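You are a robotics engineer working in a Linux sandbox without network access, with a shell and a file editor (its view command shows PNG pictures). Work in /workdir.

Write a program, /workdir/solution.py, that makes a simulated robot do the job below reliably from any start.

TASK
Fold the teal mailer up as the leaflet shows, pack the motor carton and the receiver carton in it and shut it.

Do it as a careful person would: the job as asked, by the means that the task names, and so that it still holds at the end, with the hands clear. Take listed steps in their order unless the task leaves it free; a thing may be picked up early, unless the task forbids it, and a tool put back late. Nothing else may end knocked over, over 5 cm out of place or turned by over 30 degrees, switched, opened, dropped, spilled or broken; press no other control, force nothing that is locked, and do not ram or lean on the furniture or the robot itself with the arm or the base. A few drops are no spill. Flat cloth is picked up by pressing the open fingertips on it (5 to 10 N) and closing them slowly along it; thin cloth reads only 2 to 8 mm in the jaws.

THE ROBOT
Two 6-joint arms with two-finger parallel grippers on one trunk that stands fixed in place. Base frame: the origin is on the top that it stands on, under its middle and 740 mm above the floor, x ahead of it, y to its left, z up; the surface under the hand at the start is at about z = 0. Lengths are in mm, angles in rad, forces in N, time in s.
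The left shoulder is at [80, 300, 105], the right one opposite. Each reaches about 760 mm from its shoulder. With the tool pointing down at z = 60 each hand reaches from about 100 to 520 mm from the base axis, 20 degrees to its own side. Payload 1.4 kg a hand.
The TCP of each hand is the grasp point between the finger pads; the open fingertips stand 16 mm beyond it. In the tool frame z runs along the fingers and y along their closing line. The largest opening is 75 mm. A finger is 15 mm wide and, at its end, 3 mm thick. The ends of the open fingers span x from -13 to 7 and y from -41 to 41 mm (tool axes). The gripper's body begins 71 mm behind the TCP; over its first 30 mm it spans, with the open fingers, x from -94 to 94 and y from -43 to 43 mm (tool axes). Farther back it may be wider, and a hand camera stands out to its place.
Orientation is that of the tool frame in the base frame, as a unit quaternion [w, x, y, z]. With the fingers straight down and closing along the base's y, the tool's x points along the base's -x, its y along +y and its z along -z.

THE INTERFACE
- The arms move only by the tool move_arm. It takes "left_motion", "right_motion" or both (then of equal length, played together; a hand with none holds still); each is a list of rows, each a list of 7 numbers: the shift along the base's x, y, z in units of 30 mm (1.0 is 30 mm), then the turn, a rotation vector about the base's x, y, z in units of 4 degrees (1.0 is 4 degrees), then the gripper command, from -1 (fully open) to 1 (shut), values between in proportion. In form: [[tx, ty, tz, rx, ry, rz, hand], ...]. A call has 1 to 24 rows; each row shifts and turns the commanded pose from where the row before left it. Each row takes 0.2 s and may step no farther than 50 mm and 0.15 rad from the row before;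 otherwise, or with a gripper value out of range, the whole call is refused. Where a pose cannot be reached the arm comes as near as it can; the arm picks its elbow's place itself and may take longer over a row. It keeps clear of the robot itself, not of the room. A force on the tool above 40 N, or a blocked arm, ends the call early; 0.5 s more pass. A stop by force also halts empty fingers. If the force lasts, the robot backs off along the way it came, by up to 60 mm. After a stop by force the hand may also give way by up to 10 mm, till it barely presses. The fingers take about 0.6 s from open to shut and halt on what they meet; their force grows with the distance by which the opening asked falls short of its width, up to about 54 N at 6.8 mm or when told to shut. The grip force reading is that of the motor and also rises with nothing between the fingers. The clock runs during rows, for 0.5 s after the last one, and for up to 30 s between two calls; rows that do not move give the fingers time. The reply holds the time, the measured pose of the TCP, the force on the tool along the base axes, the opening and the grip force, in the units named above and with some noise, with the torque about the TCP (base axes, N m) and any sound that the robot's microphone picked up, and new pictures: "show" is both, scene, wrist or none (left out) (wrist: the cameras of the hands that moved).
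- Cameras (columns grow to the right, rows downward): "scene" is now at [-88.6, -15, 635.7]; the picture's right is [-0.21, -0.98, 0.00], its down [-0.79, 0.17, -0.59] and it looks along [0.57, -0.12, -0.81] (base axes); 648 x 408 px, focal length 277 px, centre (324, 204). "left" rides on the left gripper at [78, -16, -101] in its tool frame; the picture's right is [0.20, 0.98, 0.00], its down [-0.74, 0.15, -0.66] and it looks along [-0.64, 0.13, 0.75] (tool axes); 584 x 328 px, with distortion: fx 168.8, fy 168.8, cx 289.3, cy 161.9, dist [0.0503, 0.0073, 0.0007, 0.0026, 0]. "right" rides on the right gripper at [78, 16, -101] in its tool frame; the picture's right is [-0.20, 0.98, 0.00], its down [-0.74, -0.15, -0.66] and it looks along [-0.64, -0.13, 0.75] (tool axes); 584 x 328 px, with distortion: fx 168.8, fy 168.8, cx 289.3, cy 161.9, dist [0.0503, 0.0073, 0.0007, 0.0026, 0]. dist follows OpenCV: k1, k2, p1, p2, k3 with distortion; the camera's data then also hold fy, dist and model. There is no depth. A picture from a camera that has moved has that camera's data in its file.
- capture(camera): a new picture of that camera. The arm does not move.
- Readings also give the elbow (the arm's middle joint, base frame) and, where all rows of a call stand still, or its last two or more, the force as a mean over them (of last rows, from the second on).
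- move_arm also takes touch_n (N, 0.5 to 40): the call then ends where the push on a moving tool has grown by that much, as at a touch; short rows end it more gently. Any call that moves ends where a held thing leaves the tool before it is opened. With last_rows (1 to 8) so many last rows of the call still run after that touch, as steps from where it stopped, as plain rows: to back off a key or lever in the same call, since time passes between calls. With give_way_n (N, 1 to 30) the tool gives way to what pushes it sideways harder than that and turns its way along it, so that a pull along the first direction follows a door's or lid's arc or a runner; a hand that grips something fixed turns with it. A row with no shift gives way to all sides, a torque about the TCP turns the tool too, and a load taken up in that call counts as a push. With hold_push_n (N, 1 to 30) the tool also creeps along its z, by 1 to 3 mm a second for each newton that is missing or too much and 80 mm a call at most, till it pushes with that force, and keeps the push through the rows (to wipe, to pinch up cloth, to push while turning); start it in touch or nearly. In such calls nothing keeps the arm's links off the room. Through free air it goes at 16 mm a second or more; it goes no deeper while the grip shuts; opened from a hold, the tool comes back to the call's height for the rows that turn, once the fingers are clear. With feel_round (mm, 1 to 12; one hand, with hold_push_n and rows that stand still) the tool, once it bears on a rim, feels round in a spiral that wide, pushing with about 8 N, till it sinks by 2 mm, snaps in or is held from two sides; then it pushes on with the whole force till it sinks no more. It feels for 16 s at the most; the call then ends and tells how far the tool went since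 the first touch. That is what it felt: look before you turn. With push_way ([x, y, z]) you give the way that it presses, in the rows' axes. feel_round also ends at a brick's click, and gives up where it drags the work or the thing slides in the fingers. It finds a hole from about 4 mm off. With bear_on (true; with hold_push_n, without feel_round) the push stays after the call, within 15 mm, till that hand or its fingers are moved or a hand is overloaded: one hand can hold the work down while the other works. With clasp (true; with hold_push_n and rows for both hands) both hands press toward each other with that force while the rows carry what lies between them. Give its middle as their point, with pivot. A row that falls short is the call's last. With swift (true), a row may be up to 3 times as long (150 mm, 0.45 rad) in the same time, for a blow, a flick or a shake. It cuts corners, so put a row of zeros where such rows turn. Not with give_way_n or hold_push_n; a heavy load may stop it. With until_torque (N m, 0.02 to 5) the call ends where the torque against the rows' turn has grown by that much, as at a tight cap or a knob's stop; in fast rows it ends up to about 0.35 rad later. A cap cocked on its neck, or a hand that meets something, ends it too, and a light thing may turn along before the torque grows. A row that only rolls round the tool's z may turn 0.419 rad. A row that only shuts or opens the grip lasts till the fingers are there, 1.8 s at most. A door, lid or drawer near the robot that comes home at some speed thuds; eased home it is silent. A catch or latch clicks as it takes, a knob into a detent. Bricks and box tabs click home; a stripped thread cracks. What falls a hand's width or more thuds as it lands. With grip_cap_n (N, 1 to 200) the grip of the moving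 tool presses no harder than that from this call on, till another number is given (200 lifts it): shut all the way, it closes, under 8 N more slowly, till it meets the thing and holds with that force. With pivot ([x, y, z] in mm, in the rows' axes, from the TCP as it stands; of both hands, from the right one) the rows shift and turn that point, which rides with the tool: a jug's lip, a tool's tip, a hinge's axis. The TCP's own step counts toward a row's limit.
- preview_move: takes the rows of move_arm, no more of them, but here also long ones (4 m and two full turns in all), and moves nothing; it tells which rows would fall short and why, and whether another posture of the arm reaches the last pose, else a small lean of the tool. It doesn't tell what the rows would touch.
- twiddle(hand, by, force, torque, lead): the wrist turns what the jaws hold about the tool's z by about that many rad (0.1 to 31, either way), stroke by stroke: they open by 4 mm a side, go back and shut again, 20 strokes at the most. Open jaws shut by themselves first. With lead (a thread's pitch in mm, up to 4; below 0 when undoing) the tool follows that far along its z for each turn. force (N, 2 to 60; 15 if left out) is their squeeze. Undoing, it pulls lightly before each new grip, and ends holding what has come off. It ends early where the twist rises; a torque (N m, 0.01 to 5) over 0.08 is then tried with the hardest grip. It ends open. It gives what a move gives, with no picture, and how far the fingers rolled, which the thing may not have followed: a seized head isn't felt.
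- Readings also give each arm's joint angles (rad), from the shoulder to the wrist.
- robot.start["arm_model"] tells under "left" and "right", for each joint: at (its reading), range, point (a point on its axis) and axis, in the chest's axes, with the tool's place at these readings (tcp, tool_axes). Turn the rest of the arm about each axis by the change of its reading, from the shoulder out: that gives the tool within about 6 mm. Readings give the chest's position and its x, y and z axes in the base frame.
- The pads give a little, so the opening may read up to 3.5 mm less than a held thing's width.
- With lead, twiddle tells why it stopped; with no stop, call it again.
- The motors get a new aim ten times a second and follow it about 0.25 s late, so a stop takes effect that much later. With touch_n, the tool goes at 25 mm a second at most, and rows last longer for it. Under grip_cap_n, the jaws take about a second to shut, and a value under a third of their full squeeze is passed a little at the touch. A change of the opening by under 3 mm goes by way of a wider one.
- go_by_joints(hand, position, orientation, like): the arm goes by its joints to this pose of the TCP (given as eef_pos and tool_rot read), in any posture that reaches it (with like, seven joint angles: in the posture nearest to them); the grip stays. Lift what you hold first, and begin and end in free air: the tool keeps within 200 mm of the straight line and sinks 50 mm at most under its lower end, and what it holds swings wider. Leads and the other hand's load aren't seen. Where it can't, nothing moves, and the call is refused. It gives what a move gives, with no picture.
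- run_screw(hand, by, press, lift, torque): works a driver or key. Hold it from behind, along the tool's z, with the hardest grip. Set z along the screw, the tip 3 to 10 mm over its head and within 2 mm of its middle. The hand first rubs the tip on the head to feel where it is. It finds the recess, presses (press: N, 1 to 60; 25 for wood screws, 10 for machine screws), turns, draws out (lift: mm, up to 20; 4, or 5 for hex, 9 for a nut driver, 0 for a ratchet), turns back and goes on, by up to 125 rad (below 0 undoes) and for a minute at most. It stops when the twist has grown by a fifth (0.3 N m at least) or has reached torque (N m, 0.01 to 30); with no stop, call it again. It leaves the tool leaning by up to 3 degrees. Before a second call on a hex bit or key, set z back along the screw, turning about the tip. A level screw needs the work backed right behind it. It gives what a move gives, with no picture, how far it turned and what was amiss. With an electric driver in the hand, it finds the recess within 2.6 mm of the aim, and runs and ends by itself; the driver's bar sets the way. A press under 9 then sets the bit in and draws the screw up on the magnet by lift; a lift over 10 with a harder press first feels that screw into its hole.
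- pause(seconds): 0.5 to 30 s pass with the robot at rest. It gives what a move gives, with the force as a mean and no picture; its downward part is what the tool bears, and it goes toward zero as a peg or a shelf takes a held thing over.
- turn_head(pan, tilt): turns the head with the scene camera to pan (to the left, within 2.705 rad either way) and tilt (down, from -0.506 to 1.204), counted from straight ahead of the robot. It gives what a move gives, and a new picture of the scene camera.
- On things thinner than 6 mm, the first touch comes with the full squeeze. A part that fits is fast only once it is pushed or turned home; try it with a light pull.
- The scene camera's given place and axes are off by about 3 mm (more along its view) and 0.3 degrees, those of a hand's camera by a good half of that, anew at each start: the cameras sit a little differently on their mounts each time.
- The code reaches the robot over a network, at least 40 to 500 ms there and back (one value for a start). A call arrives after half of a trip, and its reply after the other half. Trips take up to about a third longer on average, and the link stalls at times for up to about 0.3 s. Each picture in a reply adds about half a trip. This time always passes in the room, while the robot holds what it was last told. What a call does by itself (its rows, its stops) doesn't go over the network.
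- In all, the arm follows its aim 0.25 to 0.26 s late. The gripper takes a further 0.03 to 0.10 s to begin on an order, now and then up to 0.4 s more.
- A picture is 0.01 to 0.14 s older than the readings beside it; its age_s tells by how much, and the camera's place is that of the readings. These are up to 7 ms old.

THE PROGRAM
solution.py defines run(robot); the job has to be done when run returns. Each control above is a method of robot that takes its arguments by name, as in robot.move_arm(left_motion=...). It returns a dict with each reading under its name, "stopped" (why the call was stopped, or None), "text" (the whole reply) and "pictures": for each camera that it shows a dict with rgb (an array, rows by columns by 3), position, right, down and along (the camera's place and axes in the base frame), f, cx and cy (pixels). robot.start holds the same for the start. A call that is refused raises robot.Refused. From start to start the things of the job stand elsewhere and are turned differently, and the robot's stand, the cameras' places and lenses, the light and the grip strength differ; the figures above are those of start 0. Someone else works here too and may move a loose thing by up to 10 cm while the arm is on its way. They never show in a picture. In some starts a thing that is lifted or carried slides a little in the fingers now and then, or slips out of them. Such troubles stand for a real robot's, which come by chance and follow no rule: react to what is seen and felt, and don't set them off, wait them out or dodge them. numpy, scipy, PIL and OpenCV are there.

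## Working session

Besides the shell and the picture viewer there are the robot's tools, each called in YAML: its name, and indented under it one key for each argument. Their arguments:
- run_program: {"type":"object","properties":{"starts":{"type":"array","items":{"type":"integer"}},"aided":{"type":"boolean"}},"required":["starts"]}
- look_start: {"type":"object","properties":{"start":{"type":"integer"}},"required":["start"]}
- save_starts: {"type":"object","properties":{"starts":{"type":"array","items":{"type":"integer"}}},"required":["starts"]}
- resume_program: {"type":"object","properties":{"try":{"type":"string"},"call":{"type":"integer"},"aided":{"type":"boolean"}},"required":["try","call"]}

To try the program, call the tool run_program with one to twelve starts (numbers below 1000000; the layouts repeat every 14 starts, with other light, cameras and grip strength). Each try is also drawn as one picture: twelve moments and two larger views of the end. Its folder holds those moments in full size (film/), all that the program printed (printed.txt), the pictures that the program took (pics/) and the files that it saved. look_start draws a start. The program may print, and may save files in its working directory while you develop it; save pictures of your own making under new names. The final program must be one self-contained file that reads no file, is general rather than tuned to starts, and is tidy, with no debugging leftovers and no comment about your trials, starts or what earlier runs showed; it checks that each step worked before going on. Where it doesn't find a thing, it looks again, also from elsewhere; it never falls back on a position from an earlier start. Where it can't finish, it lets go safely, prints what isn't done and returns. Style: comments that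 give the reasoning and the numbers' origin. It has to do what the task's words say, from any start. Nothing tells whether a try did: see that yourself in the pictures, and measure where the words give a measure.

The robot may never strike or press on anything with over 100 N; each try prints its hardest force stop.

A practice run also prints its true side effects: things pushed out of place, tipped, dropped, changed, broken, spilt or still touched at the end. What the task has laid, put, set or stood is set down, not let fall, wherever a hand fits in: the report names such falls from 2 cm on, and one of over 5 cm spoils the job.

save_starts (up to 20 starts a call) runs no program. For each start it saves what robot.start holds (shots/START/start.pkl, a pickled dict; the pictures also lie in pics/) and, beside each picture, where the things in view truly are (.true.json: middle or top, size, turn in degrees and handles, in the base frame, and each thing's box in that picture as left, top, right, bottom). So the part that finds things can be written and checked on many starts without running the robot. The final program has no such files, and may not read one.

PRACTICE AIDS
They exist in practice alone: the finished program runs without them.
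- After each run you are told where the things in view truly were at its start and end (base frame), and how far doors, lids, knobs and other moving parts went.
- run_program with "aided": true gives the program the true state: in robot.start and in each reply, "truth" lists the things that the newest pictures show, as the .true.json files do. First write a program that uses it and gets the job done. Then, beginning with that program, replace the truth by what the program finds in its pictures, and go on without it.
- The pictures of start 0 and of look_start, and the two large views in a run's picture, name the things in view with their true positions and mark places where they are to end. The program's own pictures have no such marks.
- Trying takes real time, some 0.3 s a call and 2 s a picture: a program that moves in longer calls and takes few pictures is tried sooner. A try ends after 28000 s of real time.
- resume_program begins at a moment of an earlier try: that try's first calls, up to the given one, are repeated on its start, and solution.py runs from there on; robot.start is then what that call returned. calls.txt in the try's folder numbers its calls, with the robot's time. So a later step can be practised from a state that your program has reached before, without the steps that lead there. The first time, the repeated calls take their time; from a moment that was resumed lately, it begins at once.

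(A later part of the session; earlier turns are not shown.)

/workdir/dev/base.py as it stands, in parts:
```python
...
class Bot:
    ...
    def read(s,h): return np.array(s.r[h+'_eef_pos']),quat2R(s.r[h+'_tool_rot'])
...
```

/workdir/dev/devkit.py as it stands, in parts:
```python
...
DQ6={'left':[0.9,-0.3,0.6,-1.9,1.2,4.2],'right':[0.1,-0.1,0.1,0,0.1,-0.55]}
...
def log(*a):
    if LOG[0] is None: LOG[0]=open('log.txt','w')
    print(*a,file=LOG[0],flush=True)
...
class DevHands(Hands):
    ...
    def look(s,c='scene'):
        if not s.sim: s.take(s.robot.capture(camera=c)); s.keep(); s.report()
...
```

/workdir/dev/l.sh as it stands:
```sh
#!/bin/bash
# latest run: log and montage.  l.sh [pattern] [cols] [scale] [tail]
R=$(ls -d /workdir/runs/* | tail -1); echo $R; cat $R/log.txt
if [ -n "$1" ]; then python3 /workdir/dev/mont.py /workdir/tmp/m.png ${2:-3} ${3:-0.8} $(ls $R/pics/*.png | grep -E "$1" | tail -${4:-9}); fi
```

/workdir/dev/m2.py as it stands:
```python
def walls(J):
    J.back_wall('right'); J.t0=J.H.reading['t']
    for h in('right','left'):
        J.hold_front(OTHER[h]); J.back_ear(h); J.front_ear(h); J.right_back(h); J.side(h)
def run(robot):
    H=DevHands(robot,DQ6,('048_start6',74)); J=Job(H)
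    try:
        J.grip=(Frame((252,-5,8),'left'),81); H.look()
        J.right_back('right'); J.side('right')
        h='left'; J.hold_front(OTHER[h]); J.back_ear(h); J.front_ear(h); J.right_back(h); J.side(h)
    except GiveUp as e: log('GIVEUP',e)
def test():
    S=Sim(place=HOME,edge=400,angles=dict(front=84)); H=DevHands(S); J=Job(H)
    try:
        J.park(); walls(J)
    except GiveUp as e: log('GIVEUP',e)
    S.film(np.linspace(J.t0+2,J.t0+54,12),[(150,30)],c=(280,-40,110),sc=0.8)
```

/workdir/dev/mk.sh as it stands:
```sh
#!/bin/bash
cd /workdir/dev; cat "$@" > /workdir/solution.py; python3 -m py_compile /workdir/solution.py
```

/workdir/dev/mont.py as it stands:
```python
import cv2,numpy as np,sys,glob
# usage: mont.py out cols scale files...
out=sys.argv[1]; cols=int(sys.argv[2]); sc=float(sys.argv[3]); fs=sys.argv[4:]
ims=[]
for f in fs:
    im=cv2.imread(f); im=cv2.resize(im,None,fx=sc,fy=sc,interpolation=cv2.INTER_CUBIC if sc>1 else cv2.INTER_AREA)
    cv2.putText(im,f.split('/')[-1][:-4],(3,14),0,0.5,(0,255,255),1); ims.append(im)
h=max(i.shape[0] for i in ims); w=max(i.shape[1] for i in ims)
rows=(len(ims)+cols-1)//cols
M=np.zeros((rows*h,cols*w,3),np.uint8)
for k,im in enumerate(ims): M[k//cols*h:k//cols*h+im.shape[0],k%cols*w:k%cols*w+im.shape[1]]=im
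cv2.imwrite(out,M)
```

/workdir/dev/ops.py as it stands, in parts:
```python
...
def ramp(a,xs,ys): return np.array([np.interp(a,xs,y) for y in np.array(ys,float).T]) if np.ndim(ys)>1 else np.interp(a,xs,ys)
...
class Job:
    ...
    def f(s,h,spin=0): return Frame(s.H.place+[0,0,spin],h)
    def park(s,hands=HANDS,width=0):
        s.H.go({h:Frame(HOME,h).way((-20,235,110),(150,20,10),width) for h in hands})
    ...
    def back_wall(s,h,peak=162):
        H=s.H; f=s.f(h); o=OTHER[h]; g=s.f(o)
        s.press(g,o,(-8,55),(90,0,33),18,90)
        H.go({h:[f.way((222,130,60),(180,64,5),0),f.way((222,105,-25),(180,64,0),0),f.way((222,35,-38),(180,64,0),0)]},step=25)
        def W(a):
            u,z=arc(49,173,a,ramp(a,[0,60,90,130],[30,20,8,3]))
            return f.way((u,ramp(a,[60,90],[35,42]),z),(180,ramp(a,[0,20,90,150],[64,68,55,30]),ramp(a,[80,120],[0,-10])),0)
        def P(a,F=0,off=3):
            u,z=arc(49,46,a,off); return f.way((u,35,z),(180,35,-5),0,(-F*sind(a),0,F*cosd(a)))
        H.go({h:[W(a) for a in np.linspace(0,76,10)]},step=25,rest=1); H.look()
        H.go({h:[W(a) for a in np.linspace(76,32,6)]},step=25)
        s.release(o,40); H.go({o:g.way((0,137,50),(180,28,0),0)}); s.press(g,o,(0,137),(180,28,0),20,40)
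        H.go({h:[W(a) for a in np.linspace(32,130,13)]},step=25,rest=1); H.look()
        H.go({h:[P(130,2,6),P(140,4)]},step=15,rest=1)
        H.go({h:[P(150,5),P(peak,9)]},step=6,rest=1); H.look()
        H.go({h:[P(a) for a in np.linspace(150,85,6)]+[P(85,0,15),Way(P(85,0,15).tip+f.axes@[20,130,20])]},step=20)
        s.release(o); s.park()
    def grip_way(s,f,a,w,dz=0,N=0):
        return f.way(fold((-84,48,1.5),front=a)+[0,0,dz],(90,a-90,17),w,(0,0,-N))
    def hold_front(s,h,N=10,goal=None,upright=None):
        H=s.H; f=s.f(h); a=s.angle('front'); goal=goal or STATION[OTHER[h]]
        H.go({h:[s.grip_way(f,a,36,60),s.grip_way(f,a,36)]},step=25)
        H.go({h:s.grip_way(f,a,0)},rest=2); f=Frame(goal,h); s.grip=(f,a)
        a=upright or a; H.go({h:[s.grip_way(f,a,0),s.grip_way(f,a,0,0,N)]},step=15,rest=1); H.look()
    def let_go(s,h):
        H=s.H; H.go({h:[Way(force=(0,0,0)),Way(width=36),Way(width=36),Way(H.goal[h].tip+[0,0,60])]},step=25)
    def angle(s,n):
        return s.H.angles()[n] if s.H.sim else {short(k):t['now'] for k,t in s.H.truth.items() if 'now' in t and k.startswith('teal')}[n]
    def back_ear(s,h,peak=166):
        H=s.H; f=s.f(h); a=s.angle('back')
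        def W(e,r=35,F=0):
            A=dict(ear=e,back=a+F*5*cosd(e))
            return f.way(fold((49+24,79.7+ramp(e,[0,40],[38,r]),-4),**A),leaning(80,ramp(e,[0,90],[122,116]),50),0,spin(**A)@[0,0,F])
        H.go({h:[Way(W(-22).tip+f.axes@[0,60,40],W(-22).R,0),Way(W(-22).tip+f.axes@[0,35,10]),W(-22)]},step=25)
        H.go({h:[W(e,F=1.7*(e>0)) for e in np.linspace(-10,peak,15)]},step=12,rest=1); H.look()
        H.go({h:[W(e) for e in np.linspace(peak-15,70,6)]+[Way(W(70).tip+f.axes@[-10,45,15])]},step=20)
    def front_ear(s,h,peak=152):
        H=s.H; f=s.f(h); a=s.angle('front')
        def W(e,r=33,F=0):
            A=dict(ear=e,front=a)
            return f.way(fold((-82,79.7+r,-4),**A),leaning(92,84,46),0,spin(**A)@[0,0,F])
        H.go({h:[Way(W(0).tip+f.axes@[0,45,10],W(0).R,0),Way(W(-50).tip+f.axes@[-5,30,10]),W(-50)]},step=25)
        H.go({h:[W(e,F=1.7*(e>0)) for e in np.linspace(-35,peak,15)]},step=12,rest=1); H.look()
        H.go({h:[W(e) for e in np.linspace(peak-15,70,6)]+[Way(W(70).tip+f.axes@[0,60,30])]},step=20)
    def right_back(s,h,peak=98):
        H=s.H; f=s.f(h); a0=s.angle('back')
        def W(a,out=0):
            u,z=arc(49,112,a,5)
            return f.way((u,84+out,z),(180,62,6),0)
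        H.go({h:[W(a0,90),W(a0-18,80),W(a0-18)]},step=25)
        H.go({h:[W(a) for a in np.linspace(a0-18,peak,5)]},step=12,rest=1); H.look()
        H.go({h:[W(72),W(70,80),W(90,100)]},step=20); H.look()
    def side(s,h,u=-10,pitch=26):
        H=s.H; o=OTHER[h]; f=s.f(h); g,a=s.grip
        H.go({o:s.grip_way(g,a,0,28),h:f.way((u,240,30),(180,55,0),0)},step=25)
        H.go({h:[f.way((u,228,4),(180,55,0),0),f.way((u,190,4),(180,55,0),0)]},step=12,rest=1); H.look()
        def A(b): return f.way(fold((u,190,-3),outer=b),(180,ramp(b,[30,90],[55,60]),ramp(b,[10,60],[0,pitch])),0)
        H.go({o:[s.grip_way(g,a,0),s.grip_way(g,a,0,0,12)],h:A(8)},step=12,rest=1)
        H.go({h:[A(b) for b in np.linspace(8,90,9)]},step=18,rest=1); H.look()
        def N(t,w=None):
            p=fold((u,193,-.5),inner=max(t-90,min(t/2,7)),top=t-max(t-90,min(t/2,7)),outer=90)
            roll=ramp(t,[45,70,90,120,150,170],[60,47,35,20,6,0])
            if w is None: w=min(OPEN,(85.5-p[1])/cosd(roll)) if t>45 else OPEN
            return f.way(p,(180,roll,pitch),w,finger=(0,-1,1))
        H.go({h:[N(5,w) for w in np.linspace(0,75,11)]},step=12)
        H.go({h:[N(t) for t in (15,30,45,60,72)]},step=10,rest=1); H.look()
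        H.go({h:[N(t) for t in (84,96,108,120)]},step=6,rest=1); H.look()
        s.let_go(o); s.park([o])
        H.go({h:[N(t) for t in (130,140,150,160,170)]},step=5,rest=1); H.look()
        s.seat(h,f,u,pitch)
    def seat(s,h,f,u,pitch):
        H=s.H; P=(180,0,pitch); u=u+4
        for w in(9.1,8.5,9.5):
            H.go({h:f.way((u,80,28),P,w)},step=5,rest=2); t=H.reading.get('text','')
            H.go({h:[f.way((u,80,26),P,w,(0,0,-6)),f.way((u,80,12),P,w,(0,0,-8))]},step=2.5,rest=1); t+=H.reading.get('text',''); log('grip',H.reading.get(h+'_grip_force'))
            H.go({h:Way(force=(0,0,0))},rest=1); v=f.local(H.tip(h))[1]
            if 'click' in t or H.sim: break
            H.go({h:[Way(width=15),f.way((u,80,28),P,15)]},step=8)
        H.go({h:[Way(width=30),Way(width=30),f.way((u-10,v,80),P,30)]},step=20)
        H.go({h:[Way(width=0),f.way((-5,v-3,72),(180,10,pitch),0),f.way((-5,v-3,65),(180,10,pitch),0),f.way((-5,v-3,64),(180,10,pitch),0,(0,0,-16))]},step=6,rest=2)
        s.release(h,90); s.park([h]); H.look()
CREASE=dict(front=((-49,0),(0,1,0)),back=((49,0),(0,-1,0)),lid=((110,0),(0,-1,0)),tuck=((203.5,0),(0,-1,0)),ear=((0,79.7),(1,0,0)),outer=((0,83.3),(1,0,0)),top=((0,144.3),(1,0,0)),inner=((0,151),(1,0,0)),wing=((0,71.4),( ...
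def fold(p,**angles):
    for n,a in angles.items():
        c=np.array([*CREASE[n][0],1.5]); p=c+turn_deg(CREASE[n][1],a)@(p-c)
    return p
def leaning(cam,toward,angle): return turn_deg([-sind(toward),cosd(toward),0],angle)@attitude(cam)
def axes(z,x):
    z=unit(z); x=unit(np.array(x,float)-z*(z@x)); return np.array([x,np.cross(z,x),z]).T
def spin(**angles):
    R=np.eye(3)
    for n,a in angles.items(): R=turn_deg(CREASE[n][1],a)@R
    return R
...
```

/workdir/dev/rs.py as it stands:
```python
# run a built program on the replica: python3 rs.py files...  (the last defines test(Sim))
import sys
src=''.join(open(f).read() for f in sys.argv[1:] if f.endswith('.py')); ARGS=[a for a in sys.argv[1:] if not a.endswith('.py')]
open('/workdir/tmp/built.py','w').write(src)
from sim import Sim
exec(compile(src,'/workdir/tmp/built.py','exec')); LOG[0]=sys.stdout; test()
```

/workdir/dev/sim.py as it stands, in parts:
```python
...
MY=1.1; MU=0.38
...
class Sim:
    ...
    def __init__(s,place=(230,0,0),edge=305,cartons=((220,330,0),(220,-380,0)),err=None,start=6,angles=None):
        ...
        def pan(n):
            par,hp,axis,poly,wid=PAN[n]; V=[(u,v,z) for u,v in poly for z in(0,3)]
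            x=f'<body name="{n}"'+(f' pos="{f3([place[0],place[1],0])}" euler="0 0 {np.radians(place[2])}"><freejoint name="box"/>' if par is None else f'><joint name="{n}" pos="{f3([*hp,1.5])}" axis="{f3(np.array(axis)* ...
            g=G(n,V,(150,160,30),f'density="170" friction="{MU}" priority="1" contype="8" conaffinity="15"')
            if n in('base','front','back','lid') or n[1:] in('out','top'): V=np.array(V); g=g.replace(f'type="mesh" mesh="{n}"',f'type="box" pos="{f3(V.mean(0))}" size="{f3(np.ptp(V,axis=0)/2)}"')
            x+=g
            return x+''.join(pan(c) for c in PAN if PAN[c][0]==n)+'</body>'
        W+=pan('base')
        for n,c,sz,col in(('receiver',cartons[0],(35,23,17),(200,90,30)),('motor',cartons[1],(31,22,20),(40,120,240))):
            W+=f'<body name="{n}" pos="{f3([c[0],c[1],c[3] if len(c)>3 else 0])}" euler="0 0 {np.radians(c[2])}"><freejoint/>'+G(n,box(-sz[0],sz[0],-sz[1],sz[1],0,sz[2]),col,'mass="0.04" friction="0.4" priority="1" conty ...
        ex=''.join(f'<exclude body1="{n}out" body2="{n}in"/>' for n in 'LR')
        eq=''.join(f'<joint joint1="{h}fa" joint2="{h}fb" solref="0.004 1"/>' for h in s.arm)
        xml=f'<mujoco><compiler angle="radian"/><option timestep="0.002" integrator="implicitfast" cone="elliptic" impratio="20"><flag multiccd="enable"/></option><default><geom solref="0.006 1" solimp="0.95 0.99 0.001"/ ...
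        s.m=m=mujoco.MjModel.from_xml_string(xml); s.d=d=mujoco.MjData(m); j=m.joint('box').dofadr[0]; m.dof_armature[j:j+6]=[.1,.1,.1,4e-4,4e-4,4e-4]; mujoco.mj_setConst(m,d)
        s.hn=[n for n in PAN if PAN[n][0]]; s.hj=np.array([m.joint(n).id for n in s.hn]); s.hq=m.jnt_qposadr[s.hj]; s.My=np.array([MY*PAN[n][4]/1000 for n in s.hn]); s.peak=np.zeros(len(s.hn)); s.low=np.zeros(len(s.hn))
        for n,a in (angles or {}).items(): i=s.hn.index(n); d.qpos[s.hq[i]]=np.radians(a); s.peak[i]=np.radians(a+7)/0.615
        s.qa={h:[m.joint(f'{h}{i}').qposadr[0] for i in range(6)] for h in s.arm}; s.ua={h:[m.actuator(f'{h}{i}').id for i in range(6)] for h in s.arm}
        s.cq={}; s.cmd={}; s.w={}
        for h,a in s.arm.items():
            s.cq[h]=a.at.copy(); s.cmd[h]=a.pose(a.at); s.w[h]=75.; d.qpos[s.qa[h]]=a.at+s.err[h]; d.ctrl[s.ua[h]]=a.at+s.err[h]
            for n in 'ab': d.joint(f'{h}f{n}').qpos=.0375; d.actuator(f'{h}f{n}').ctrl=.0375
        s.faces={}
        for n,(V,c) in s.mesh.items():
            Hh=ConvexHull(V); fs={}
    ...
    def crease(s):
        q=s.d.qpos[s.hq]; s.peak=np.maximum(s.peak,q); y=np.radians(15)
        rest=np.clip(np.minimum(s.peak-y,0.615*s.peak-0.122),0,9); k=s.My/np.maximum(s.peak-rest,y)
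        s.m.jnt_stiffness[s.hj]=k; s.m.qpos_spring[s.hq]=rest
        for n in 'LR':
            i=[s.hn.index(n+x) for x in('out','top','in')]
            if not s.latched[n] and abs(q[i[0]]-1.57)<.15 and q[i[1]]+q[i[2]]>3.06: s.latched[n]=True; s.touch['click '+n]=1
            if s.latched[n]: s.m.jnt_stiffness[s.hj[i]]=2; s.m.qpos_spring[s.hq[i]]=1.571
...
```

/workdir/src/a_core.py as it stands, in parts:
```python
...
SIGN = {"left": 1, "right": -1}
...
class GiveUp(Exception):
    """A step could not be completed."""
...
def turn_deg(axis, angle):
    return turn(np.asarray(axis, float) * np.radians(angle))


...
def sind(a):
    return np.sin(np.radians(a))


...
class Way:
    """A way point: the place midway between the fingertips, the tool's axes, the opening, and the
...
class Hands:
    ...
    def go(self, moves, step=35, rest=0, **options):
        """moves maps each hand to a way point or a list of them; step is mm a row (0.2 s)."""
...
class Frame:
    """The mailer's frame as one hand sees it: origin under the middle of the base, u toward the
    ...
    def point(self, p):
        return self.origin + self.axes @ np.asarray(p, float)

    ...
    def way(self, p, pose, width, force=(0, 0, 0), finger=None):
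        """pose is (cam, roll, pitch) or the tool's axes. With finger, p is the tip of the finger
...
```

```bash
cd /workdir/dev; grep '^#' ../runs/048_start6/log.txt | sed -n '9,14p' | cut -c1-120; python3 - <<'EOF'
s=open('ops.py').read()
s=s.replace("H.go({h:[P(150,5),P(peak,9)]},step=6,rest=1)","H.go({h:[P(150,9),P(peak,19)]},step=6,rest=1)")
s=s.replace("def hold_front(s,h,N=10,goal=None,upright=None)","def hold_front(s,h,N=10,goal=None,upright=90)").replace("f=Frame(goal,h); s.grip=(f,a)\n        a=upright or a; H.go({h:[s.grip_way(f,a,0),s.grip_way(f,a,0,0,N)]},step=15,rest=1); H.look()","f=Frame(goal,h); a=upright or a; s.grip=(f,a)\n        H.go({h:[s.grip_way(f,a,0),s.grip_way(f,a,0,0,N)]},step=15,rest=1); H.look()")
i=s.index("        H.go({o:s.grip_way(g,a,0,28)"); j=s.index("        def N(t,w=None)")
s=s[:i]+'''        up=s.grip_way(g,a,0,20); up.R=turn_deg(g.axes[:,0],6*SIGN[h])@up.R
        H.go({o:up,h:f.way((u,245,30),(180,55,0),0)},step=25)
        H.go({h:[f.way((u,232,5),(180,55,0),0),f.way((u,192,5),(180,55,0),0)]},step=14); H.look()
        def A(b,F=0): return f.way(fold((u,192,-4-20*sind(max(35-b,0))),outer=b),(180,ramp(b,[30,90],[55,60]),ramp(b,[10,60],[0,pitch])),0,spin(outer=b)@[0,0,F])
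        H.go({o:[s.grip_way(g,a,0),s.grip_way(g,a,0,0,12)],h:A(14)},step=12,rest=1)
        H.go({h:[A(b,1) for b in np.linspace(14,94,9)]},step=18,rest=1); H.look(); f=s.f(h)
'''+s[j:]
s=s.replace("""        for w in(9.1,8.5,9.5):""","""        for w in(9.1,8.7,9.5):""").replace("""            H.go({h:[Way(width=15),f.way((u,80,28),P,15)]},step=8)
""","""            H.go({h:[Way(width=15),f.way((u,80,28),P,15)]},step=8)
        else: raise GiveUp('no click')
""")
i=s.index("        H.go({h:[Way(width=0),f.way((-5,v-3,72)"); j=s.index("CREASE=")
s=s[:i]+"        s.park([h]); H.look()\n"+s[j:]
open('ops.py','w').write(s)
s=open('m2.py').read()
i=s.index("def run("); j=s.index("def test(")
s=s[:i]+'''def run(robot):
    H=DevHands(robot,DQ6,('032_start6',43)); J=Job(H)
    try: walls(J)
    except GiveUp as e: log('GIVEUP',e)
'''+s[j:]
open('m2.py','w').write(s)
EOF
python3 rs.py ../src/a_core.py devkit.py ops.py m2.py > /workdir/tmp/o.txt 2>&1; grep -v '^#' /workdir/tmp/o.txt | cut -c1-200 | sed -n '12,15p;18,40p;52,68p'; grep -E 'UNREACH|ELBOW|GIVE' /workdir/tmp/o.txt; ./mk.sh ../src/a_core.py devkit.py ops.py m2.py
```

```text
#53 t134.4 l [  0.6 140.7  -0.5] err [-0.8  3.7 -4.5] F [ -0.8   0.4 -18.3] w 0.0
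#55 t141.6 r [-60.2  39.7 136. ] err [ 1.4 -1.2  0.1] F [-0.5  0.7 -0.1] w 0.0
#57 t145.5 r [ 7.9 36.7 41.7] err [-6.2  1.4  8.3] F [-2.  -3.7 -7.9] w 0.0
#58 t147.5 r [ 2.  37.5 33.6] err [-2.6  2.5 15. ] F [ -3.5  -8.9 -19.6] w 0.0
#60 t152.4 r [ 81.1 169.8  66.7] err [-3.   3.3  0.7] F [-0.3 -1.9 -2.1] w 0.0
#61 t155.3 l [  2.4 135.9  69.8] err [ 1.  -1.1 -0.2] F [-0.2  0.  -0.8] w 0.0
     [233.4 -20.3  -0.6] tilt 0 back=140 lid=1 Lbe=-7 Lout=-0 Rbe=-7 | l_pad/Lout:22 r_pad/tuck:2 r_pad/lid:6 r_pad/back:7
     [233.3 -20.3  -0.6] tilt 0 front=67 back=159 lid=-9 Lbe=-37 Rbe=-37 | l_pad/Lout:22 r_pad/back:21 r_pad/lid:1
     [233.3 -20.3  -0.6] tilt 0 front=84 back=91 lid=0 Lbe=0 Rbe=0 | l_pad/Lout:22 r_pad/back:21
     [233.3 -20.3  -0.6] tilt 0 Ltop=0 | l_pad/Lout:22
     [255.9  -7.4   8.3] tilt 0 front=90 | l_pad/front:60
     [255.9  -7.2   8.4] tilt 0 back=89 Rbe=2 Rwing=-2 | l_pad/front:60 r_f1/Rbe:4 r_f2/Rwing:1
     [250.4   9.4  12.7] tilt 0 front=92 back=84 lid=-2 Rbe=26 Rwing=-7 | l_pad/front:60 r_f1/Rbe:9 r_f2/Rwing:0 r_rail/Rwing:5 r_f3/Rwing:1 r_f4/Rwing:1 l_rail/tuck:0 l_body/tuck:0 r_f1/Rwing:5 r_pad
     [243.3   3.7   7.3] tilt 0 back=92 lid=0 Rbe=9 Rwing=0 | l_pad/front:60 r_f1/Rbe:6 r_f1/Rwing:8 r_f0/Rbe:12 r_rail/Rwing:0 r_f2/Rwing:2 r_f3/Rwing:0 r_f4/Rwing:0 r_pad/Rbe:1
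     [243.4   3.7   7.3] tilt 0  | l_pad/front:60
     [245.8   5.9   9.1] tilt 0 Rfe=159 | l_pad/front:60 r_pad/Rfe:4
     [245.4   5.5   8.8] tilt 0 Rfe=92 | l_pad/front:60 r_pad/Rfe:2
     [245.4   5.5   8.8] tilt 0  | l_pad/front:60
     [245.4   5.5   8.8] tilt 0 back=100 | l_pad/front:60 r_f2/Rwing:0
     [245.4   5.5   8.8] tilt 0 back=91 | l_pad/front:60 r_f2/Rwing:0
     [253.4 -12.8   6.6] tilt 12 front=82 Lout=3 Ltop=3 Lin=2 | l_pad/front:60 r_pad/Rin:0
     [253.5 -12.8   6.7] tilt 12  | l_pad/front:60 r_f3/Rin:0
     [253.   -6.7   8.4] tilt 2 front=90 back=86 Ltop=-0 Lin=-0 Rout=4 Rtop=11 Rin=10 | l_pad/front:60 r_f3/Rin:1 r_f2/Rin:1
     [252.6  -6.7   8.1] tilt 2 back=91 Rout=-0 Rtop=42 Rin=-0 | l_pad/front:60 r_f2/Rin:2 r_f1/Rin:2 r_pad/Rin:3
     [252.3  -6.3   7.9] tilt 0 Lout=0 | l_pad/front:60
     [252.3  -6.3   7.9] tilt 0  | l_pad/front:60
     [252.2  -6.2   7.9] tilt 0  | l_pad/front:60
     [252.4  -6.2   8. ] tilt 0 front=84 | l_pad/front:60
     [252.4  -6.2   8. ] tilt 0  | 
     [252.5  -6.2   8. ] tilt 0  | r_f3/lid:0 r_f4/lid:0 r_f3/Rwing:0 r_f4/Rwing:0
     [250.6 -11.9   8. ] tilt 0 Rfe=84 | r_f3/Rwing:0 r_f4/Rwing:0 r_pad/Rfe:2 r_pad/base:10 r_f4/front:0
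grip None
     [251.6 -10.9   8.2] tilt 0 Rfe=91 | r_pad/base:10 r_f4/front:0 r_pad/Rfe:1 r_f3/Rwing:0 r_f4/Rwing:0
     [242.8 -83.8 -14.1] tilt 0 back=91 | l_f2/Lwing:0 r_pad/front:60
     [250.  -74.  -12.5] tilt 10 front=84 Rout=2 | r_pad/front:60
     [250.1 -74.1 -12.6] tilt 10  | r_pad/front:60 l_f2/Lin:1
     [256.1 -67.9 -13.2] tilt 3 front=90 back=84 Lout=4 Ltop=13 Lin=12 | l_f2/Lin:2 r_pad/front:60 l_f3/Lin:1
     [256.  -68.3 -13.2] tilt 4 back=75 Lbe=87 Lout=85 Ltop=33 Lin=5 Rout=4 | l_f2/Lin:2 r_pad/front:60 l_pad/Lin:3
     [256.7 -71.  -13.9] tilt 2 back=78 Lbe=83 Lout=71 Ltop=36 Lin=7 Rout=2 | l_pad/Lin:2 r_pad/front:60
     [256.7 -75.6 -14.3] tilt 0 Lbe=89 Lout=90 Ltop=50 Lin=13 Rout=0 | l_pad/Lin:2 r_pad/front:60 l_pad/Lout:2
     [256.8 -75.9 -14.4] tilt 0 back=80 Ltop=86 Lin=24 | l_pad/Lout:6 l_pad/Lin:4 r_pad/front:60
     [256.8 -75.9 -14.4] tilt 0 front=84 | l_pad/Lin:3 r_pad/front:60
     [256.8 -75.9 -14.4] tilt 0 Lout=88 | l_pad/Lin:2
     [257.  -79.9 -14.2] tilt 0 back=83 Lfe=89 Ltop=91 Lin=72 | l_pad/Lout:7 l_pad/Lin:5
     [260.7 -73.7 -13.5] tilt 1 Lin=90 | l_pad/Lout:3 l_pad/Lin:4 click L:1
     [260.3 -69.9 -13.6] tilt 0 back=84 | l_pad/Lout:5 l_pad/Lin:4
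grip None
     [260.4 -69.8 -13.6] tilt 0  | l_pad/Lout:2 l_pad/Lin:3
```

```bash
cd /workdir/dev; python3 - <<'EOF'
s=open('sim.py').read()
s=s.replace('frictionloss="{0.05*MY*wid/1000}"','frictionloss="{0.1*MY*wid/1000}"')
s=s.replace("rest=np.clip(np.minimum(s.peak-y,0.615*s.peak-0.122),0,9); k=s.My/np.maximum(s.peak-rest,y)","rest=np.clip(np.minimum(s.peak-y,0.55*s.peak-0.11),0,9); k=0.9*s.My/np.maximum(s.peak-rest,y)")
s=s.replace('range="-1.6 3.08"','range="{-0.52 if n[1:] in("fe","be") else -1.6} {2.58 if n in("front","back") else 3.08}"')
s=s.replace("s.peak[i]=np.radians(a+7)/0.615","s.peak[i]=np.radians(a+3)/0.6")
open('sim.py','w').write(s)
s=open('ops.py').read()
s=s.replace("H.go({h:[P(150,9),P(peak,19)]},step=6,rest=1)","H.go({h:[P(150,6),P(peak,12)]},step=6,rest=1)")
i=s.index("    def back_ear("); j=s.index("    def front_ear(")
s=s[:i]+'''    def back_ear(s,h,peak=172):
        H=s.H; f=s.f(h); a=s.angle('back')
        def W(e,R,F=0):
            A=dict(ear=e,back=min(a,83)+F*ramp(e,[0,90,150],[3,0,-8]))
            return f.way(fold((49+22,79.7+34,-4),**A),R,0,spin(**A)@[0,0,F])
        out=lambda w,d:Way(w.tip+f.axes@d,w.R,0,(0,0,0))
        R=leaning(195,104,56)
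        H.go({h:[out(W(-35,R),[0,50,40]),W(-35,R)]},step=25)
        H.go({h:[W(e,R,1.7*(e>0)) for e in np.linspace(-20,90,8)]+[W(50,R),out(W(40,R),[0,60,30])]},step=14)
        R=leaning(80,116,48)
        H.go({h:[out(W(90,R),[0,100,35]),out(W(90,R),[0,50,5])]},step=25)
        H.go({h:[W(e,R,1.7) for e in np.linspace(80,peak,9)]},step=12,rest=1); H.look()
        H.go({h:[W(e,R) for e in np.linspace(peak-15,80,5)]+[out(W(80,R),[-10,45,15])]},step=20)
'''+s[j:]
s=s.replace("def front_ear(s,h,peak=152)","def front_ear(s,h,peak=158)")
s=s.replace("up=s.grip_way(g,a,0,20); up.R=turn_deg(g.axes[:,0],6*SIGN[h])@up.R","up=s.grip_way(g,a,0); T=turn_deg(g.axes[:,0],8*SIGN[h]); c=g.point((0,83,0)); up=Way(c+T@(up.tip-c)+[0,0,2],T@up.R,0,(0,0,0))")
open('ops.py','w').write(s)
s=open('m2.py').read()
i=s.index("def run(")
s='''def walls(J):
    J.back_wall('right'); J.t0=J.H.reading['t']
    J.hold_front('left'); J.back_ear('right'); J.front_ear('right'); J.park(['right']); J.let_go('left'); J.park()
    J.hold_front('right'); J.back_ear('left'); J.front_ear('left'); J.right_back('left'); J.side('left')
    J.hold_front('left'); J.right_back('right'); J.side('right')
'''+s[i:]
open('m2.py','w').write(s)
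EOF
python3 rs.py ../src/a_core.py devkit.py ops.py m2.py > /workdir/tmp/o.txt 2>&1; grep -v '^#' /workdir/tmp/o.txt | cut -c1-170 | sed -n '12,15p;18,90p'; grep -E 'UNREACH|ELBOW|GIVE' /workdir/tmp/o.txt; ./mk.sh ../src/a_core.py devkit.py ops.py m2.py
```

```text
     [233.5 -20.2  -0.5] tilt 0 back=140 lid=1 Lbe=-7 Rbe=-7 | l_pad/Lout:22 r_pad/tuck:2 r_pad/lid:6 r_pad/back:7
     [233.5 -20.2  -0.5] tilt 0 back=151 Lbe=-24 Rbe=-24 | l_pad/Lout:22 r_pad/back:20 r_pad/lid:0
     [233.5 -20.2  -0.5] tilt 0 back=76 Lbe=-0 Rbe=-0 | l_pad/Lout:22 r_pad/back:19 r_f0/lid:0 r_f1/lid:0 r_rail/lid:0
     [233.5 -20.2  -0.5] tilt 0 back=74 Ltop=-0 | l_pad/Lout:22
     [233.6 -20.6  -0.7] tilt 0  | l_pad/front:60
     [258.1  -8.1   8. ] tilt 0 front=89 | l_pad/front:60
     [258.1  -8.1   8. ] tilt 0  | l_pad/front:60 r_f2/Rbe:1
     [256.   -8.1   7.2] tilt 0 back=76 Rbe=38 | l_pad/front:60 r_f1/Rbe:1 r_f0/Rbe:1 r_pad/Rbe:2
     [255.9  -8.1   7.2] tilt 0 back=74 | l_pad/front:60
     [256.1  -7.9   7.4] tilt 0 back=60 | l_pad/front:60 r_pad/back:2
     [256.   -7.9   7.4] tilt 0 back=73 | l_pad/front:60 r_pad/back:1
     [256.   -7.9   7.4] tilt 0  | l_pad/front:60
     [256.4  -4.9   8.1] tilt 0 back=74 Rfe=162 | l_pad/front:60 r_pad/Rfe:3
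     [256.1  -5.    7.9] tilt 0 Rfe=86 | l_pad/front:60 r_pad/Rfe:2
     [256.   -5.    7.9] tilt 0 Rfe=84 | l_pad/front:60
     [256.8  -5.2   7.9] tilt 0 front=74 | l_pad/front:60
     [256.8  -5.2   7.9] tilt 0  | 
     [257.1  -4.6   8. ] tilt 0  | r_pad/front:60
     [255.1 -72.1 -13. ] tilt 0 front=90 | r_pad/front:60
     [255.  -72.1 -13. ] tilt 0  | r_pad/front:60
     [252.9 -72.8 -12.6] tilt 0 back=76 Lbe=37 | r_pad/front:60 l_f1/Lbe:1 l_f0/Lbe:1 l_pad/Lbe:2
     [252.8 -72.9 -12.6] tilt 0 back=74 | r_pad/front:60
     [253.  -73.2 -12.8] tilt 0 back=60 | r_pad/front:60 l_pad/back:2
     [253.  -73.2 -12.8] tilt 0 back=73 | l_pad/back:1 r_pad/front:60
     [253.  -73.3 -12.8] tilt 0  | r_pad/front:60
     [253.1 -77.9 -13.8] tilt 0 back=74 Lfe=160 | r_pad/front:60 l_pad/Lfe:3
     [252.7 -77.7 -13.6] tilt 0 Lfe=85 | l_pad/Lfe:2 r_pad/front:60
     [252.7 -77.8 -13.5] tilt 0 Lfe=83 | r_pad/front:60
     [252.1 -77.3 -13.1] tilt 1 back=95 lid=4 Lwing=5 | r_pad/front:60 l_f2/Lwing:1 l_f3/Lwing:0 l_f0/Lwing:0 l_f1/Lwing:0
     [252.1 -77.3 -13.1] tilt 0 back=76 lid=-0 Lwing=-0 | l_f2/Lwing:1 r_pad/front:60 l_f3/Lwing:0
     [255.6 -73.2 -13.2] tilt 9 front=88 Rout=7 | r_pad/front:60
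     [255.4 -73.1 -13.1] tilt 8 back=74 | r_pad/front:60
     [255.6 -70.6 -13.1] tilt 0 front=90 Lout=11 Ltop=7 Lin=6 Rout=0 | r_pad/front:60 l_f2/Lin:1 l_f1/Lin:1
     [255.4 -70.6 -13. ] tilt 1 back=58 Lfe=89 Lbe=89 Lout=89 Ltop=9 | l_f1/Lin:1 r_pad/front:60 l_pad/Lin:2
     [255.5 -71.8 -13.2] tilt 0 back=62 Lbe=86 Lout=84 Ltop=10 Lin=9 | l_pad/Lin:2 r_pad/front:60
     [256.1 -74.  -13.9] tilt 0 Lbe=90 Lout=90 Ltop=50 Lin=14 | l_pad/Lin:2 r_pad/front:60 l_pad/Lout:5
     [256.1 -74.3 -14. ] tilt 0 Ltop=92 Lin=17 | l_pad/Lout:7 l_pad/Lin:4 r_pad/front:60
     [256.1 -74.4 -14. ] tilt 0 front=83 Lin=19 | l_pad/Lout:1 l_pad/Lin:2 r_pad/front:60
     [256.1 -74.4 -14. ] tilt 0  | l_pad/Lout:1 l_pad/Lin:2
     [255.7 -80.7 -13.6] tilt 0 Lout=89 Lin=73 | l_pad/Lout:5 l_pad/Lin:4
     [257.8 -75.  -13.3] tilt 0 back=63 Ltop=90 Lin=90 | l_pad/Lout:3 l_pad/Lin:3 click L:1
     [257.7 -70.1 -13.4] tilt 0  | l_pad/Lout:5 l_pad/Lin:4
grip None
     [257.7 -70.1 -13.4] tilt 0  | l_pad/Lout:2 l_pad/Lin:2
     [256.1 -70.1 -13.5] tilt 0  | l_pad/front:60
     [252.8  -5.5   7.7] tilt 0 front=90 | l_pad/front:60
     [252.6  -5.4   7.7] tilt 0  | l_pad/front:60
     [244.6 -10.8   1.9] tilt 2 front=92 back=68 lid=28 Rwing=9 | l_pad/front:61 r_f3/Rwing:0 r_f2/Rwing:2 r_f0/Rwing:2 r_f1/Rwing:2 l_f1/front:5 l_f0/front:2
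     [248.7  -5.9   6.2] tilt 0 lid=9 Rwing=-0 | l_pad/front:60 l_f0/front:1 l_f1/front:5 r_f0/Rwing:1 r_f1/Rwing:1 r_f2/Rwing:1
     [253.5  -5.4   7.8] tilt 9 front=87 | l_pad/front:60
     [253.5  -5.4   7.7] tilt 8  | l_pad/front:60
     [254.6  -8.9   7.9] tilt 0 front=90 Rout=10 Rtop=6 Rin=5 | l_pad/front:60 r_f1/Rin:1
     [254.9  -8.3   8.2] tilt 0 back=67 Rfe=89 Rbe=88 Rout=89 Rtop=8 Rin=7 | l_pad/front:60 r_f1/Rin:1 r_pad/Rin:2
     [256.1  -6.5   9.1] tilt 0 Rbe=86 Rout=84 Rtop=10 Rin=9 | l_pad/front:60 r_pad/Rin:2
     [256.8  -4.2   9.7] tilt 0 Rbe=90 Rout=90 Rtop=50 Rin=14 | l_pad/front:60 r_pad/Rin:2 r_pad/Rout:5
     [256.8  -3.9   9.7] tilt 0 Rtop=90 Rin=22 | l_pad/front:60 r_pad/Rin:4 r_pad/Rout:6
     [256.8  -3.9   9.7] tilt 0 front=83 | l_pad/front:60 r_pad/Rin:2 r_pad/Rout:1
     [256.8  -3.9   9.7] tilt 0  | r_pad/Rin:2 r_pad/Rout:1
     [257.1   1.6   9.2] tilt 0 Rout=89 Rin=75 | r_pad/Rin:5 r_pad/Rout:6
     [258.7  -5.5   8.5] tilt 0 Rin=90 | r_pad/Rin:4 r_pad/Rout:3 click R:1
     [258.1  -8.9   8.5] tilt 0  | r_pad/Rin:4 r_pad/Rout:5
grip None
     [258.1  -8.9   8.5] tilt 0  | r_pad/Rin:2 r_pad/Rout:2
  ELBOW left 350 2.22
```

```bash
cd /workdir/dev; sed -i 's/0.55\*s.peak-0.11/0.6*s.peak-0.11/; s/np.radians(a+3)\/0.6/np.radians(a+4)\/0.6/' sim.py; python3 - <<'EOF'
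s=open('ops.py').read()
s=s.replace("np.linspace(-20,90,8)]+[W(50,R)","np.linspace(-20,112,9)]+[W(50,R)").replace("[out(W(90,R),[0,100,35]),out(W(90,R),[0,50,5])]","[out(W(28,R),[-20,75,35]),out(W(28,R),[-12,28,8])]").replace("[W(e,R,1.7) for e in np.linspace(80,peak,9)]","[W(e,R,1.7*(e>45)) for e in np.linspace(28,peak,13)]")
open('ops.py','w').write(s)
EOF
python3 rs.py ../src/a_core.py devkit.py ops.py m2.py > /workdir/tmp/o.txt 2>&1; grep -v '^#' /workdir/tmp/o.txt | cut -c1-170 | sed -n '13,14p;20,25p;34,75p'; grep -E 'UNREACH|ELBOW|GIVE' /workdir/tmp/o.txt; ./mk.sh ../src/a_core.py devkit.py ops.py m2.py
```

```text
     [233.5 -20.3  -0.6] tilt 0 back=150 Lbe=-23 Rbe=-23 | l_pad/Lout:22 r_pad/back:20
     [233.4 -20.2  -0.6] tilt 0 back=84 Lbe=-0 Rbe=-0 | l_pad/Lout:22 r_pad/back:19 r_f0/lid:0 r_f1/lid:0
     [255.8  -6.3   8.6] tilt 0 Rbe=56 | l_pad/front:60 r_f1/Rbe:1 r_f0/Rbe:1 r_pad/Rbe:2
     [255.7  -6.2   8.6] tilt 0  | l_pad/front:60
     [257.2  -4.   10.1] tilt 0 back=68 Rbe=163 | l_pad/front:60 r_f0/Rbe:0 r_pad/Rbe:3
     [256.6  -4.5   9.5] tilt 0 back=82 Rbe=95 | l_pad/front:60 r_pad/Rbe:2
     [256.5  -4.6   9.5] tilt 0 Rbe=93 | l_pad/front:60
     [255.4  -3.    9. ] tilt 0 Rfe=159 | l_pad/front:60 r_pad/Rfe:3
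     [254.3 -73.1 -13.4] tilt 0  | r_pad/front:60
     [255.8 -75.9 -15.1] tilt 0 back=68 Lbe=161 | r_pad/front:60 l_pad/Lbe:3
     [254.9 -75.2 -14.4] tilt 0 back=82 Lbe=94 | l_pad/Lbe:2 r_pad/front:60
     [254.7 -75.2 -14.2] tilt 0 Lbe=91 | r_pad/front:60
     [253.7 -76.9 -14. ] tilt 0 Lfe=158 | r_pad/front:60 l_pad/Lfe:3
     [253.4 -76.9 -13.8] tilt 0 Lfe=91 | l_pad/Lfe:2 r_pad/front:60
     [253.3 -76.9 -13.7] tilt 0 Lfe=90 | r_pad/front:60
     [252.6 -76.4 -13.2] tilt 2 front=92 back=93 lid=4 Lwing=5 | r_pad/front:60 l_f2/Lwing:1 l_f3/Lwing:0 l_f0/Lwing:0 l_f1/Lwing:0
     [252.5 -76.4 -13.2] tilt 0 front=90 back=84 lid=-0 Lwing=-0 | l_f0/Lwing:0 l_f1/Lwing:0 l_f2/Lwing:1 r_pad/front:60
     [255.3 -72.7 -13. ] tilt 9 front=88 Rout=6 Rtop=2 | r_pad/front:60
     [255.2 -72.6 -12.9] tilt 8  | r_pad/front:60
     [254.4 -71.9 -13.3] tilt 0 front=91 Lout=10 Ltop=6 Lin=6 Rout=0 Rtop=-0 | r_pad/front:60 l_f2/Lin:1 l_f1/Lin:1
     [253.9 -71.7 -12.9] tilt 0 Lout=90 | l_f1/Lin:1 r_pad/front:60 l_pad/Lin:1
     [253.8 -72.9 -13.1] tilt 0 Lout=86 Ltop=8 | l_pad/Lin:1 r_pad/front:60
     [254.2 -74.4 -13.6] tilt 0 Lout=91 Ltop=53 Lin=13 | l_pad/Lin:2 r_pad/front:60 l_pad/Lout:3
     [254.2 -75.2 -13.8] tilt 0 Ltop=93 Lin=16 | l_pad/Lout:6 l_pad/Lin:4 r_pad/front:60
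     [254.2 -75.3 -13.8] tilt 0 front=84 | l_pad/Lout:1 l_pad/Lin:2 r_pad/front:60
     [254.2 -75.3 -13.8] tilt 0  | l_pad/Lout:1 l_pad/Lin:2
     [253.4 -82.1 -13.5] tilt 0 Lbe=89 Ltop=96 Lin=67 | l_pad/Lout:6 l_pad/Lin:3
     [255.8 -74.5 -13.2] tilt 0 Ltop=90 Lin=90 | l_pad/Lout:5 l_pad/Lin:5 click L:1
     [255.8 -70.7 -13.4] tilt 0  | l_pad/Lout:5 l_pad/Lin:4
grip None
     [255.8 -70.7 -13.4] tilt 0  | l_pad/Lout:2 l_pad/Lin:2
     [254.  -70.5 -13.5] tilt 0  | l_pad/front:60
     [252.2  -5.2   8. ] tilt 0 front=90 | l_pad/front:60
     [252.   -5.1   8. ] tilt 0  | l_pad/front:60
     [250.9  -5.9   7.1] tilt 1 back=92 lid=6 Rwing=5 | l_pad/front:60 r_f3/Rwing:0 r_f2/Rwing:1 r_f0/Rwing:1 r_f1/Rwing:1
     [250.9  -5.7   7.2] tilt 0 back=84 lid=-0 Rwing=-0 | l_pad/front:60 r_f0/Rwing:0 r_f1/Rwing:0 r_f2/Rwing:1
     [253.7  -5.4   7.8] tilt 9 front=87 | l_pad/front:60
     [253.6  -5.4   7.7] tilt 8  | l_pad/front:60
     [254.   -8.1   8.1] tilt 0 front=90 Rout=10 Rtop=6 Rin=5 | l_pad/front:60 r_f1/Rin:1
     [253.7  -8.    8. ] tilt 0 Rout=90 | l_pad/front:60 r_f1/Rin:1 r_pad/Rin:1
     [254.2  -7.4   8.4] tilt 0 Rout=86 Rtop=8 Rin=7 | l_pad/front:60 r_pad/Rin:1
     [254.9  -5.2   9.1] tilt 0 Rout=91 Rtop=52 Rin=13 | l_pad/front:60 r_pad/Rin:2 r_pad/Rout:5
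     [254.9  -4.9   9.1] tilt 0 Rtop=93 Rin=17 | l_pad/front:60 r_pad/Rin:4 r_pad/Rout:6
     [254.9  -4.8   9.1] tilt 0 front=85 | l_pad/front:60 r_pad/Rin:2 r_pad/Rout:1
     [254.9  -4.8   9.1] tilt 0  | r_pad/Rin:2 r_pad/Rout:1
     [254.6   1.9   8.7] tilt 0 Rbe=89 Rtop=97 Rin=68 | r_pad/Rin:4 r_pad/Rout:6
     [255.8  -6.9   8.2] tilt 0 Rtop=90 Rin=90 | r_pad/Rin:5 r_pad/Rout:5 click R:1
     [255.4 -10.1   8.4] tilt 0  | r_pad/Rin:4 r_pad/Rout:5
grip None
     [255.4 -10.1   8.4] tilt 0  | r_pad/Rin:2 r_pad/Rout:2
```

resume_program:
  try: "032_start6"
  call: 43
  aided: true

```text
start 6: the program ran to its end; ended at 391 s after 116 calls; force stops 0; side effects: none; picture: runs/050_start6/film.png
truly, at the start (base frame, mm): teal mailer middle [261.0, -83.0, 2.0], turned 99.0 degrees; motor carton middle [277.0, -357.0, 10.0], turned -53.0 degrees; teal mailer inside top [257.0, -84.0, 3.0], turned 99.0 degrees; receiver carton middle [250.0, 218.0, 9.0], turned -4.0 degrees; teal mailer left inner wall middle [288.0, -262.0, 2.0], turned to -0.0 degrees (shut 90.0, open 0.0); teal mailer left front ear middle [353.0, -171.0, 2.0], turned to -0.0 degrees (shut 90.0, open 0.0); teal mailer left wall top middle [283.0, -229.0, 2.0], turned to -0.0 degrees (shut 90.0, open 0.0); teal mailer left outer wall middle [278.0, -196.0, 2.0], turned to -0.0 degrees (shut 90.0, open 0.0); teal mailer left back ear middle [199.0, -195.0, 2.0], turned to 0.0 degrees (shut 90.0, open 0.0); teal mailer front wall middle [339.0, -71.0, 2.0], turned to 0.0 degrees (shut 90.0, open 0.0); teal mailer right inner wall middle [233.0, 96.0, 2.0], turned to -0.0 degrees (shut 90.0, open 0.0); teal mailer right front ear middle [322.0, 29.0, 2.0], turned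 to -0.0 degrees (shut 90.0, open 0.0); teal mailer right wall top middle [238.0, 63.0, 2.0], turned to -0.0 degrees (shut 90.0, open 0.0); teal mailer left lid wing middle [120.0, -200.0, 2.0], turned to 0.0 degrees (shut 90.0, open 0.0); teal mailer back wall middle [182.0, -95.0, 2.0], turned to -0.0 degrees (shut 90.0, open 0.0); teal mailer right outer wall middle [243.0, 30.0, 2.0], turned to -0.0 degrees (shut 90.0, open 0.0)
truly, at the end (base frame, mm): teal mailer middle [253.0, 19.0, 6.0], turned -76.0 degrees; motor carton middle [270.0, -319.0, 10.0], turned -53.0 degrees; teal mailer inside top [257.0, 20.0, 8.0], turned -76.0 degrees; receiver carton middle [274.0, 252.0, 9.0], turned -6.0 degrees; teal mailer right front ear middle [244.0, -64.0, 40.0], turned to 89.4 degrees (shut 90.0, open 0.0); teal mailer right outer wall middle [273.0, -60.0, 41.0], turned to 89.5 degrees (shut 90.0, open 0.0); teal mailer right inner wall middle [270.0, -51.0, 43.0], turned to 102.7 degrees (shut 90.0, open 0.0); teal mailer right wall top middle [272.0, -56.0, 72.0], turned to 71.8 degrees (shut 90.0, open 0.0); teal mailer right back ear middle [299.0, -51.0, 39.0], turned to 89.4 degrees (shut 90.0, open 0.0); teal mailer front wall middle [204.0, 9.0, 37.0], turned to 88.1 degrees (shut 90.0, open 0.0); teal mailer back wall middle [301.0, 32.0, 36.0], turned to 90.3 degrees (shut 90.0, open 0.0); teal mailer right lid wing middle [323.0, -55.0, 118.0], turned to 1.2 degrees (shut 90.0, open 0.0); teal mailer left lid wing middle [279.0, 127.0, 109.0], turned to 1.3 degrees (shut 90.0, open 0.0); teal mailer lid middle [301.0, 36.0, 114.0], turned to -1.1 degrees (shut 90.0, open 0.0); teal mailer left wall top middle [234.0, 100.0, 64.0], turned to 80.5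 degrees (shut 90.0, open 0.0); teal mailer left outer wall middle [234.0, 102.0, 33.0], turned to 89.6 degrees (shut 90.0, open 0.0)
truly, parts that move: teal mailer left inner wall turns from 90 (shut) to 0 (open) degrees: -0 at the start, -0 to 109.8 on the way, 98.7 at the end; teal mailer left front ear turns from 90 (shut) to 0 (open) degrees: -0 at the start, -13.5 to 166.4 on the way, 89.4 at the end; teal mailer left wall top turns from 90 (shut) to 0 (open) degrees: -0 at the start, -0 to 91.2 on the way, 80.5 at the end; teal mailer left outer wall turns from 90 (shut) to 0 (open) degrees: -0 at the start, -0.1 to 90.4 on the way, 89.6 at the end; teal mailer left back ear turns from 90 (shut) to 0 (open) degrees: 0 at the start, -23.3 to 171.9 on the way, 89.4 at the end; teal mailer front wall turns from 90 (shut) to 0 (open) degrees: 0 at the start, 0 to 92.9 on the way, 88.1 at the end; teal mailer right inner wall turns from 90 (shut) to 0 (open) degrees: -0 at the start, -0 to 102.7 on the way, 102.7 at the end; teal mailer right front ear turns from 90 (shut) to 0 (open) degrees: -0 at the start, -13.5 to 166 on the way, 89.4 at the end
```

```bash
cd /workdir/dev; ./l.sh scene 3 0.66 12 | grep -v '^#' | cut -c1-220 | grep -v 'tilt 0  $'
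```

```text
/workdir/runs/050_start6
     [232. -20.   0.] tilt 0 front=83 Lfe=-14 Rfe=-14 
     [233. -19.   1.] tilt 0 back=69 lid=9 tuck=2 
     [233. -19.   1.] tilt 0 back=31 lid=1 
     [233. -20.   1.] tilt 0 back=126 lid=7 
     [233. -20.   1.] tilt 0 back=139 Lbe=-5 lid=2 Rbe=-4 
     [233. -20.   1.] tilt 0 back=146 Lbe=-19 Rbe=-19 
     [233. -20.   1.] tilt 0 Lbe=-23 Rbe=-23 
     [233. -20.   1.] tilt 0 front=80 Lbe=-11 Rbe=-11 
     [233. -20.   1.] tilt 0 back=83 
     [250. -10.   8.] tilt 0 front=89 
     [249. -11.   8.] tilt 0 Rbe=50 
     [249. -10.   8.] tilt 0 back=60 Rbe=172 
     [249. -10.   8.] tilt 0 back=66 Rbe=94 
     [250. -10.   8.] tilt 0 Rfe=166 
     [250. -10.   8.] tilt 0 Rfe=90 
     [250. -10.   8.] tilt 0 front=83 
     [254. -72. -13.] tilt 0 front=90 
     [253. -73. -14.] tilt 0 back=67 Lbe=-9 
     [253. -73. -13.] tilt 0 back=78 Lbe=44 
     [253. -73. -14.] tilt 0 back=59 Lbe=172 
     [253. -73. -14.] tilt 0 back=64 Lbe=93 
     [253. -73. -14.] tilt 0 Lfe=166 
     [253. -73. -14.] tilt 0 Lfe=90 
     [253. -73. -14.] tilt 3 back=93 front=93 Lwing=5 lid=4 
     [253. -73. -14.] tilt 3  
     [253. -73. -14.] tilt 0 back=84 front=90 Lwing=2 lid=1 
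     [255. -75. -13.] tilt 8 Rout=5 
     [255. -75. -13.] tilt 8  
     [255. -74. -13.] tilt 0 back=82 Lin=5 Lout=8 Ltop=5 Rout=1 
     [255. -74. -14.] tilt 0 Lout=86 Ltop=7 
     [255. -74. -14.] tilt 0 Lout=89 Ltop=4 
     [255. -74. -14.] tilt 0 Lin=11 Ltop=59 
     [255. -74. -14.] tilt 0 Lin=24 Ltop=88 
     [255. -74. -14.] tilt 0 front=84 
     [255. -82. -13.] tilt 0 Lbe=89 Lin=72 Ltop=91 
     [255. -83. -13.] tilt 1 Lin=97 Ltop=75 
     [255. -83. -13.] tilt 1 Lin=107 Ltop=70 
grip 16.1
     [255. -83. -13.] tilt 1  
     [255. -73. -14.] tilt 0 Lin=110 
  TEXT ['heard: click']
     [254. -73. -14.] tilt 0 Lin=99 Ltop=81 
grip 6.6
     [253. -11.   7.] tilt 1 front=88 
     [253. -11.   7.] tilt 1  
     [252. -11.   7.] tilt 2 back=91 front=91 lid=5 Rwing=5 
     [252. -11.   7.] tilt 2  
     [252. -10.   7.] tilt 2 lid=1 Rwing=1 
     [252. -10.   7.] tilt 2  
     [249.  -4.   8.] tilt 7  
     [249.  -3.   8.] tilt 7  
     [252.  -2.   8.] tilt 1 Rin=3 Rout=6 Rtop=3 
     [256.  19.  13.] tilt 0 front=88 Rin=7 Rout=61 Rtop=9 
     [254.  26.  12.] tilt 0 Rin=3 Rout=87 Rtop=4 
     [254.  25.  12.] tilt 0 Rin=12 Rout=90 Rtop=56 
     [254.  25.  12.] tilt 0 Rtop=99 
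     [254.  25.  12.] tilt 0 lid=-2 
     [254.  25.  12.] tilt 0 Rbe=92 
     [253.  33.  14.] tilt 0 Rin=60 
     [255.  32.  14.] tilt 1 Rbe=89 Rin=66 Rtop=96 
     [255.  32.  14.] tilt 0 Rin=69 Rtop=94 
grip 39.1
     [255.  31.  14.] tilt 1 Rin=71 Rtop=92 
     [256.  31.  14.] tilt 1 Rin=75 Rtop=90 
     [255.  31.  14.] tilt 0 Rin=79 Rtop=87 
grip 50.4
     [252.  26.  14.] tilt 1  
     [254.  28.  14.] tilt 1 Rin=88 Rtop=80 
     [253.  28.  14.] tilt 0 Rin=96 Rtop=75 
grip 27.4
     [253.  19.  14.] tilt 3 Rin=103 Rtop=72 
GIVEUP no click
```

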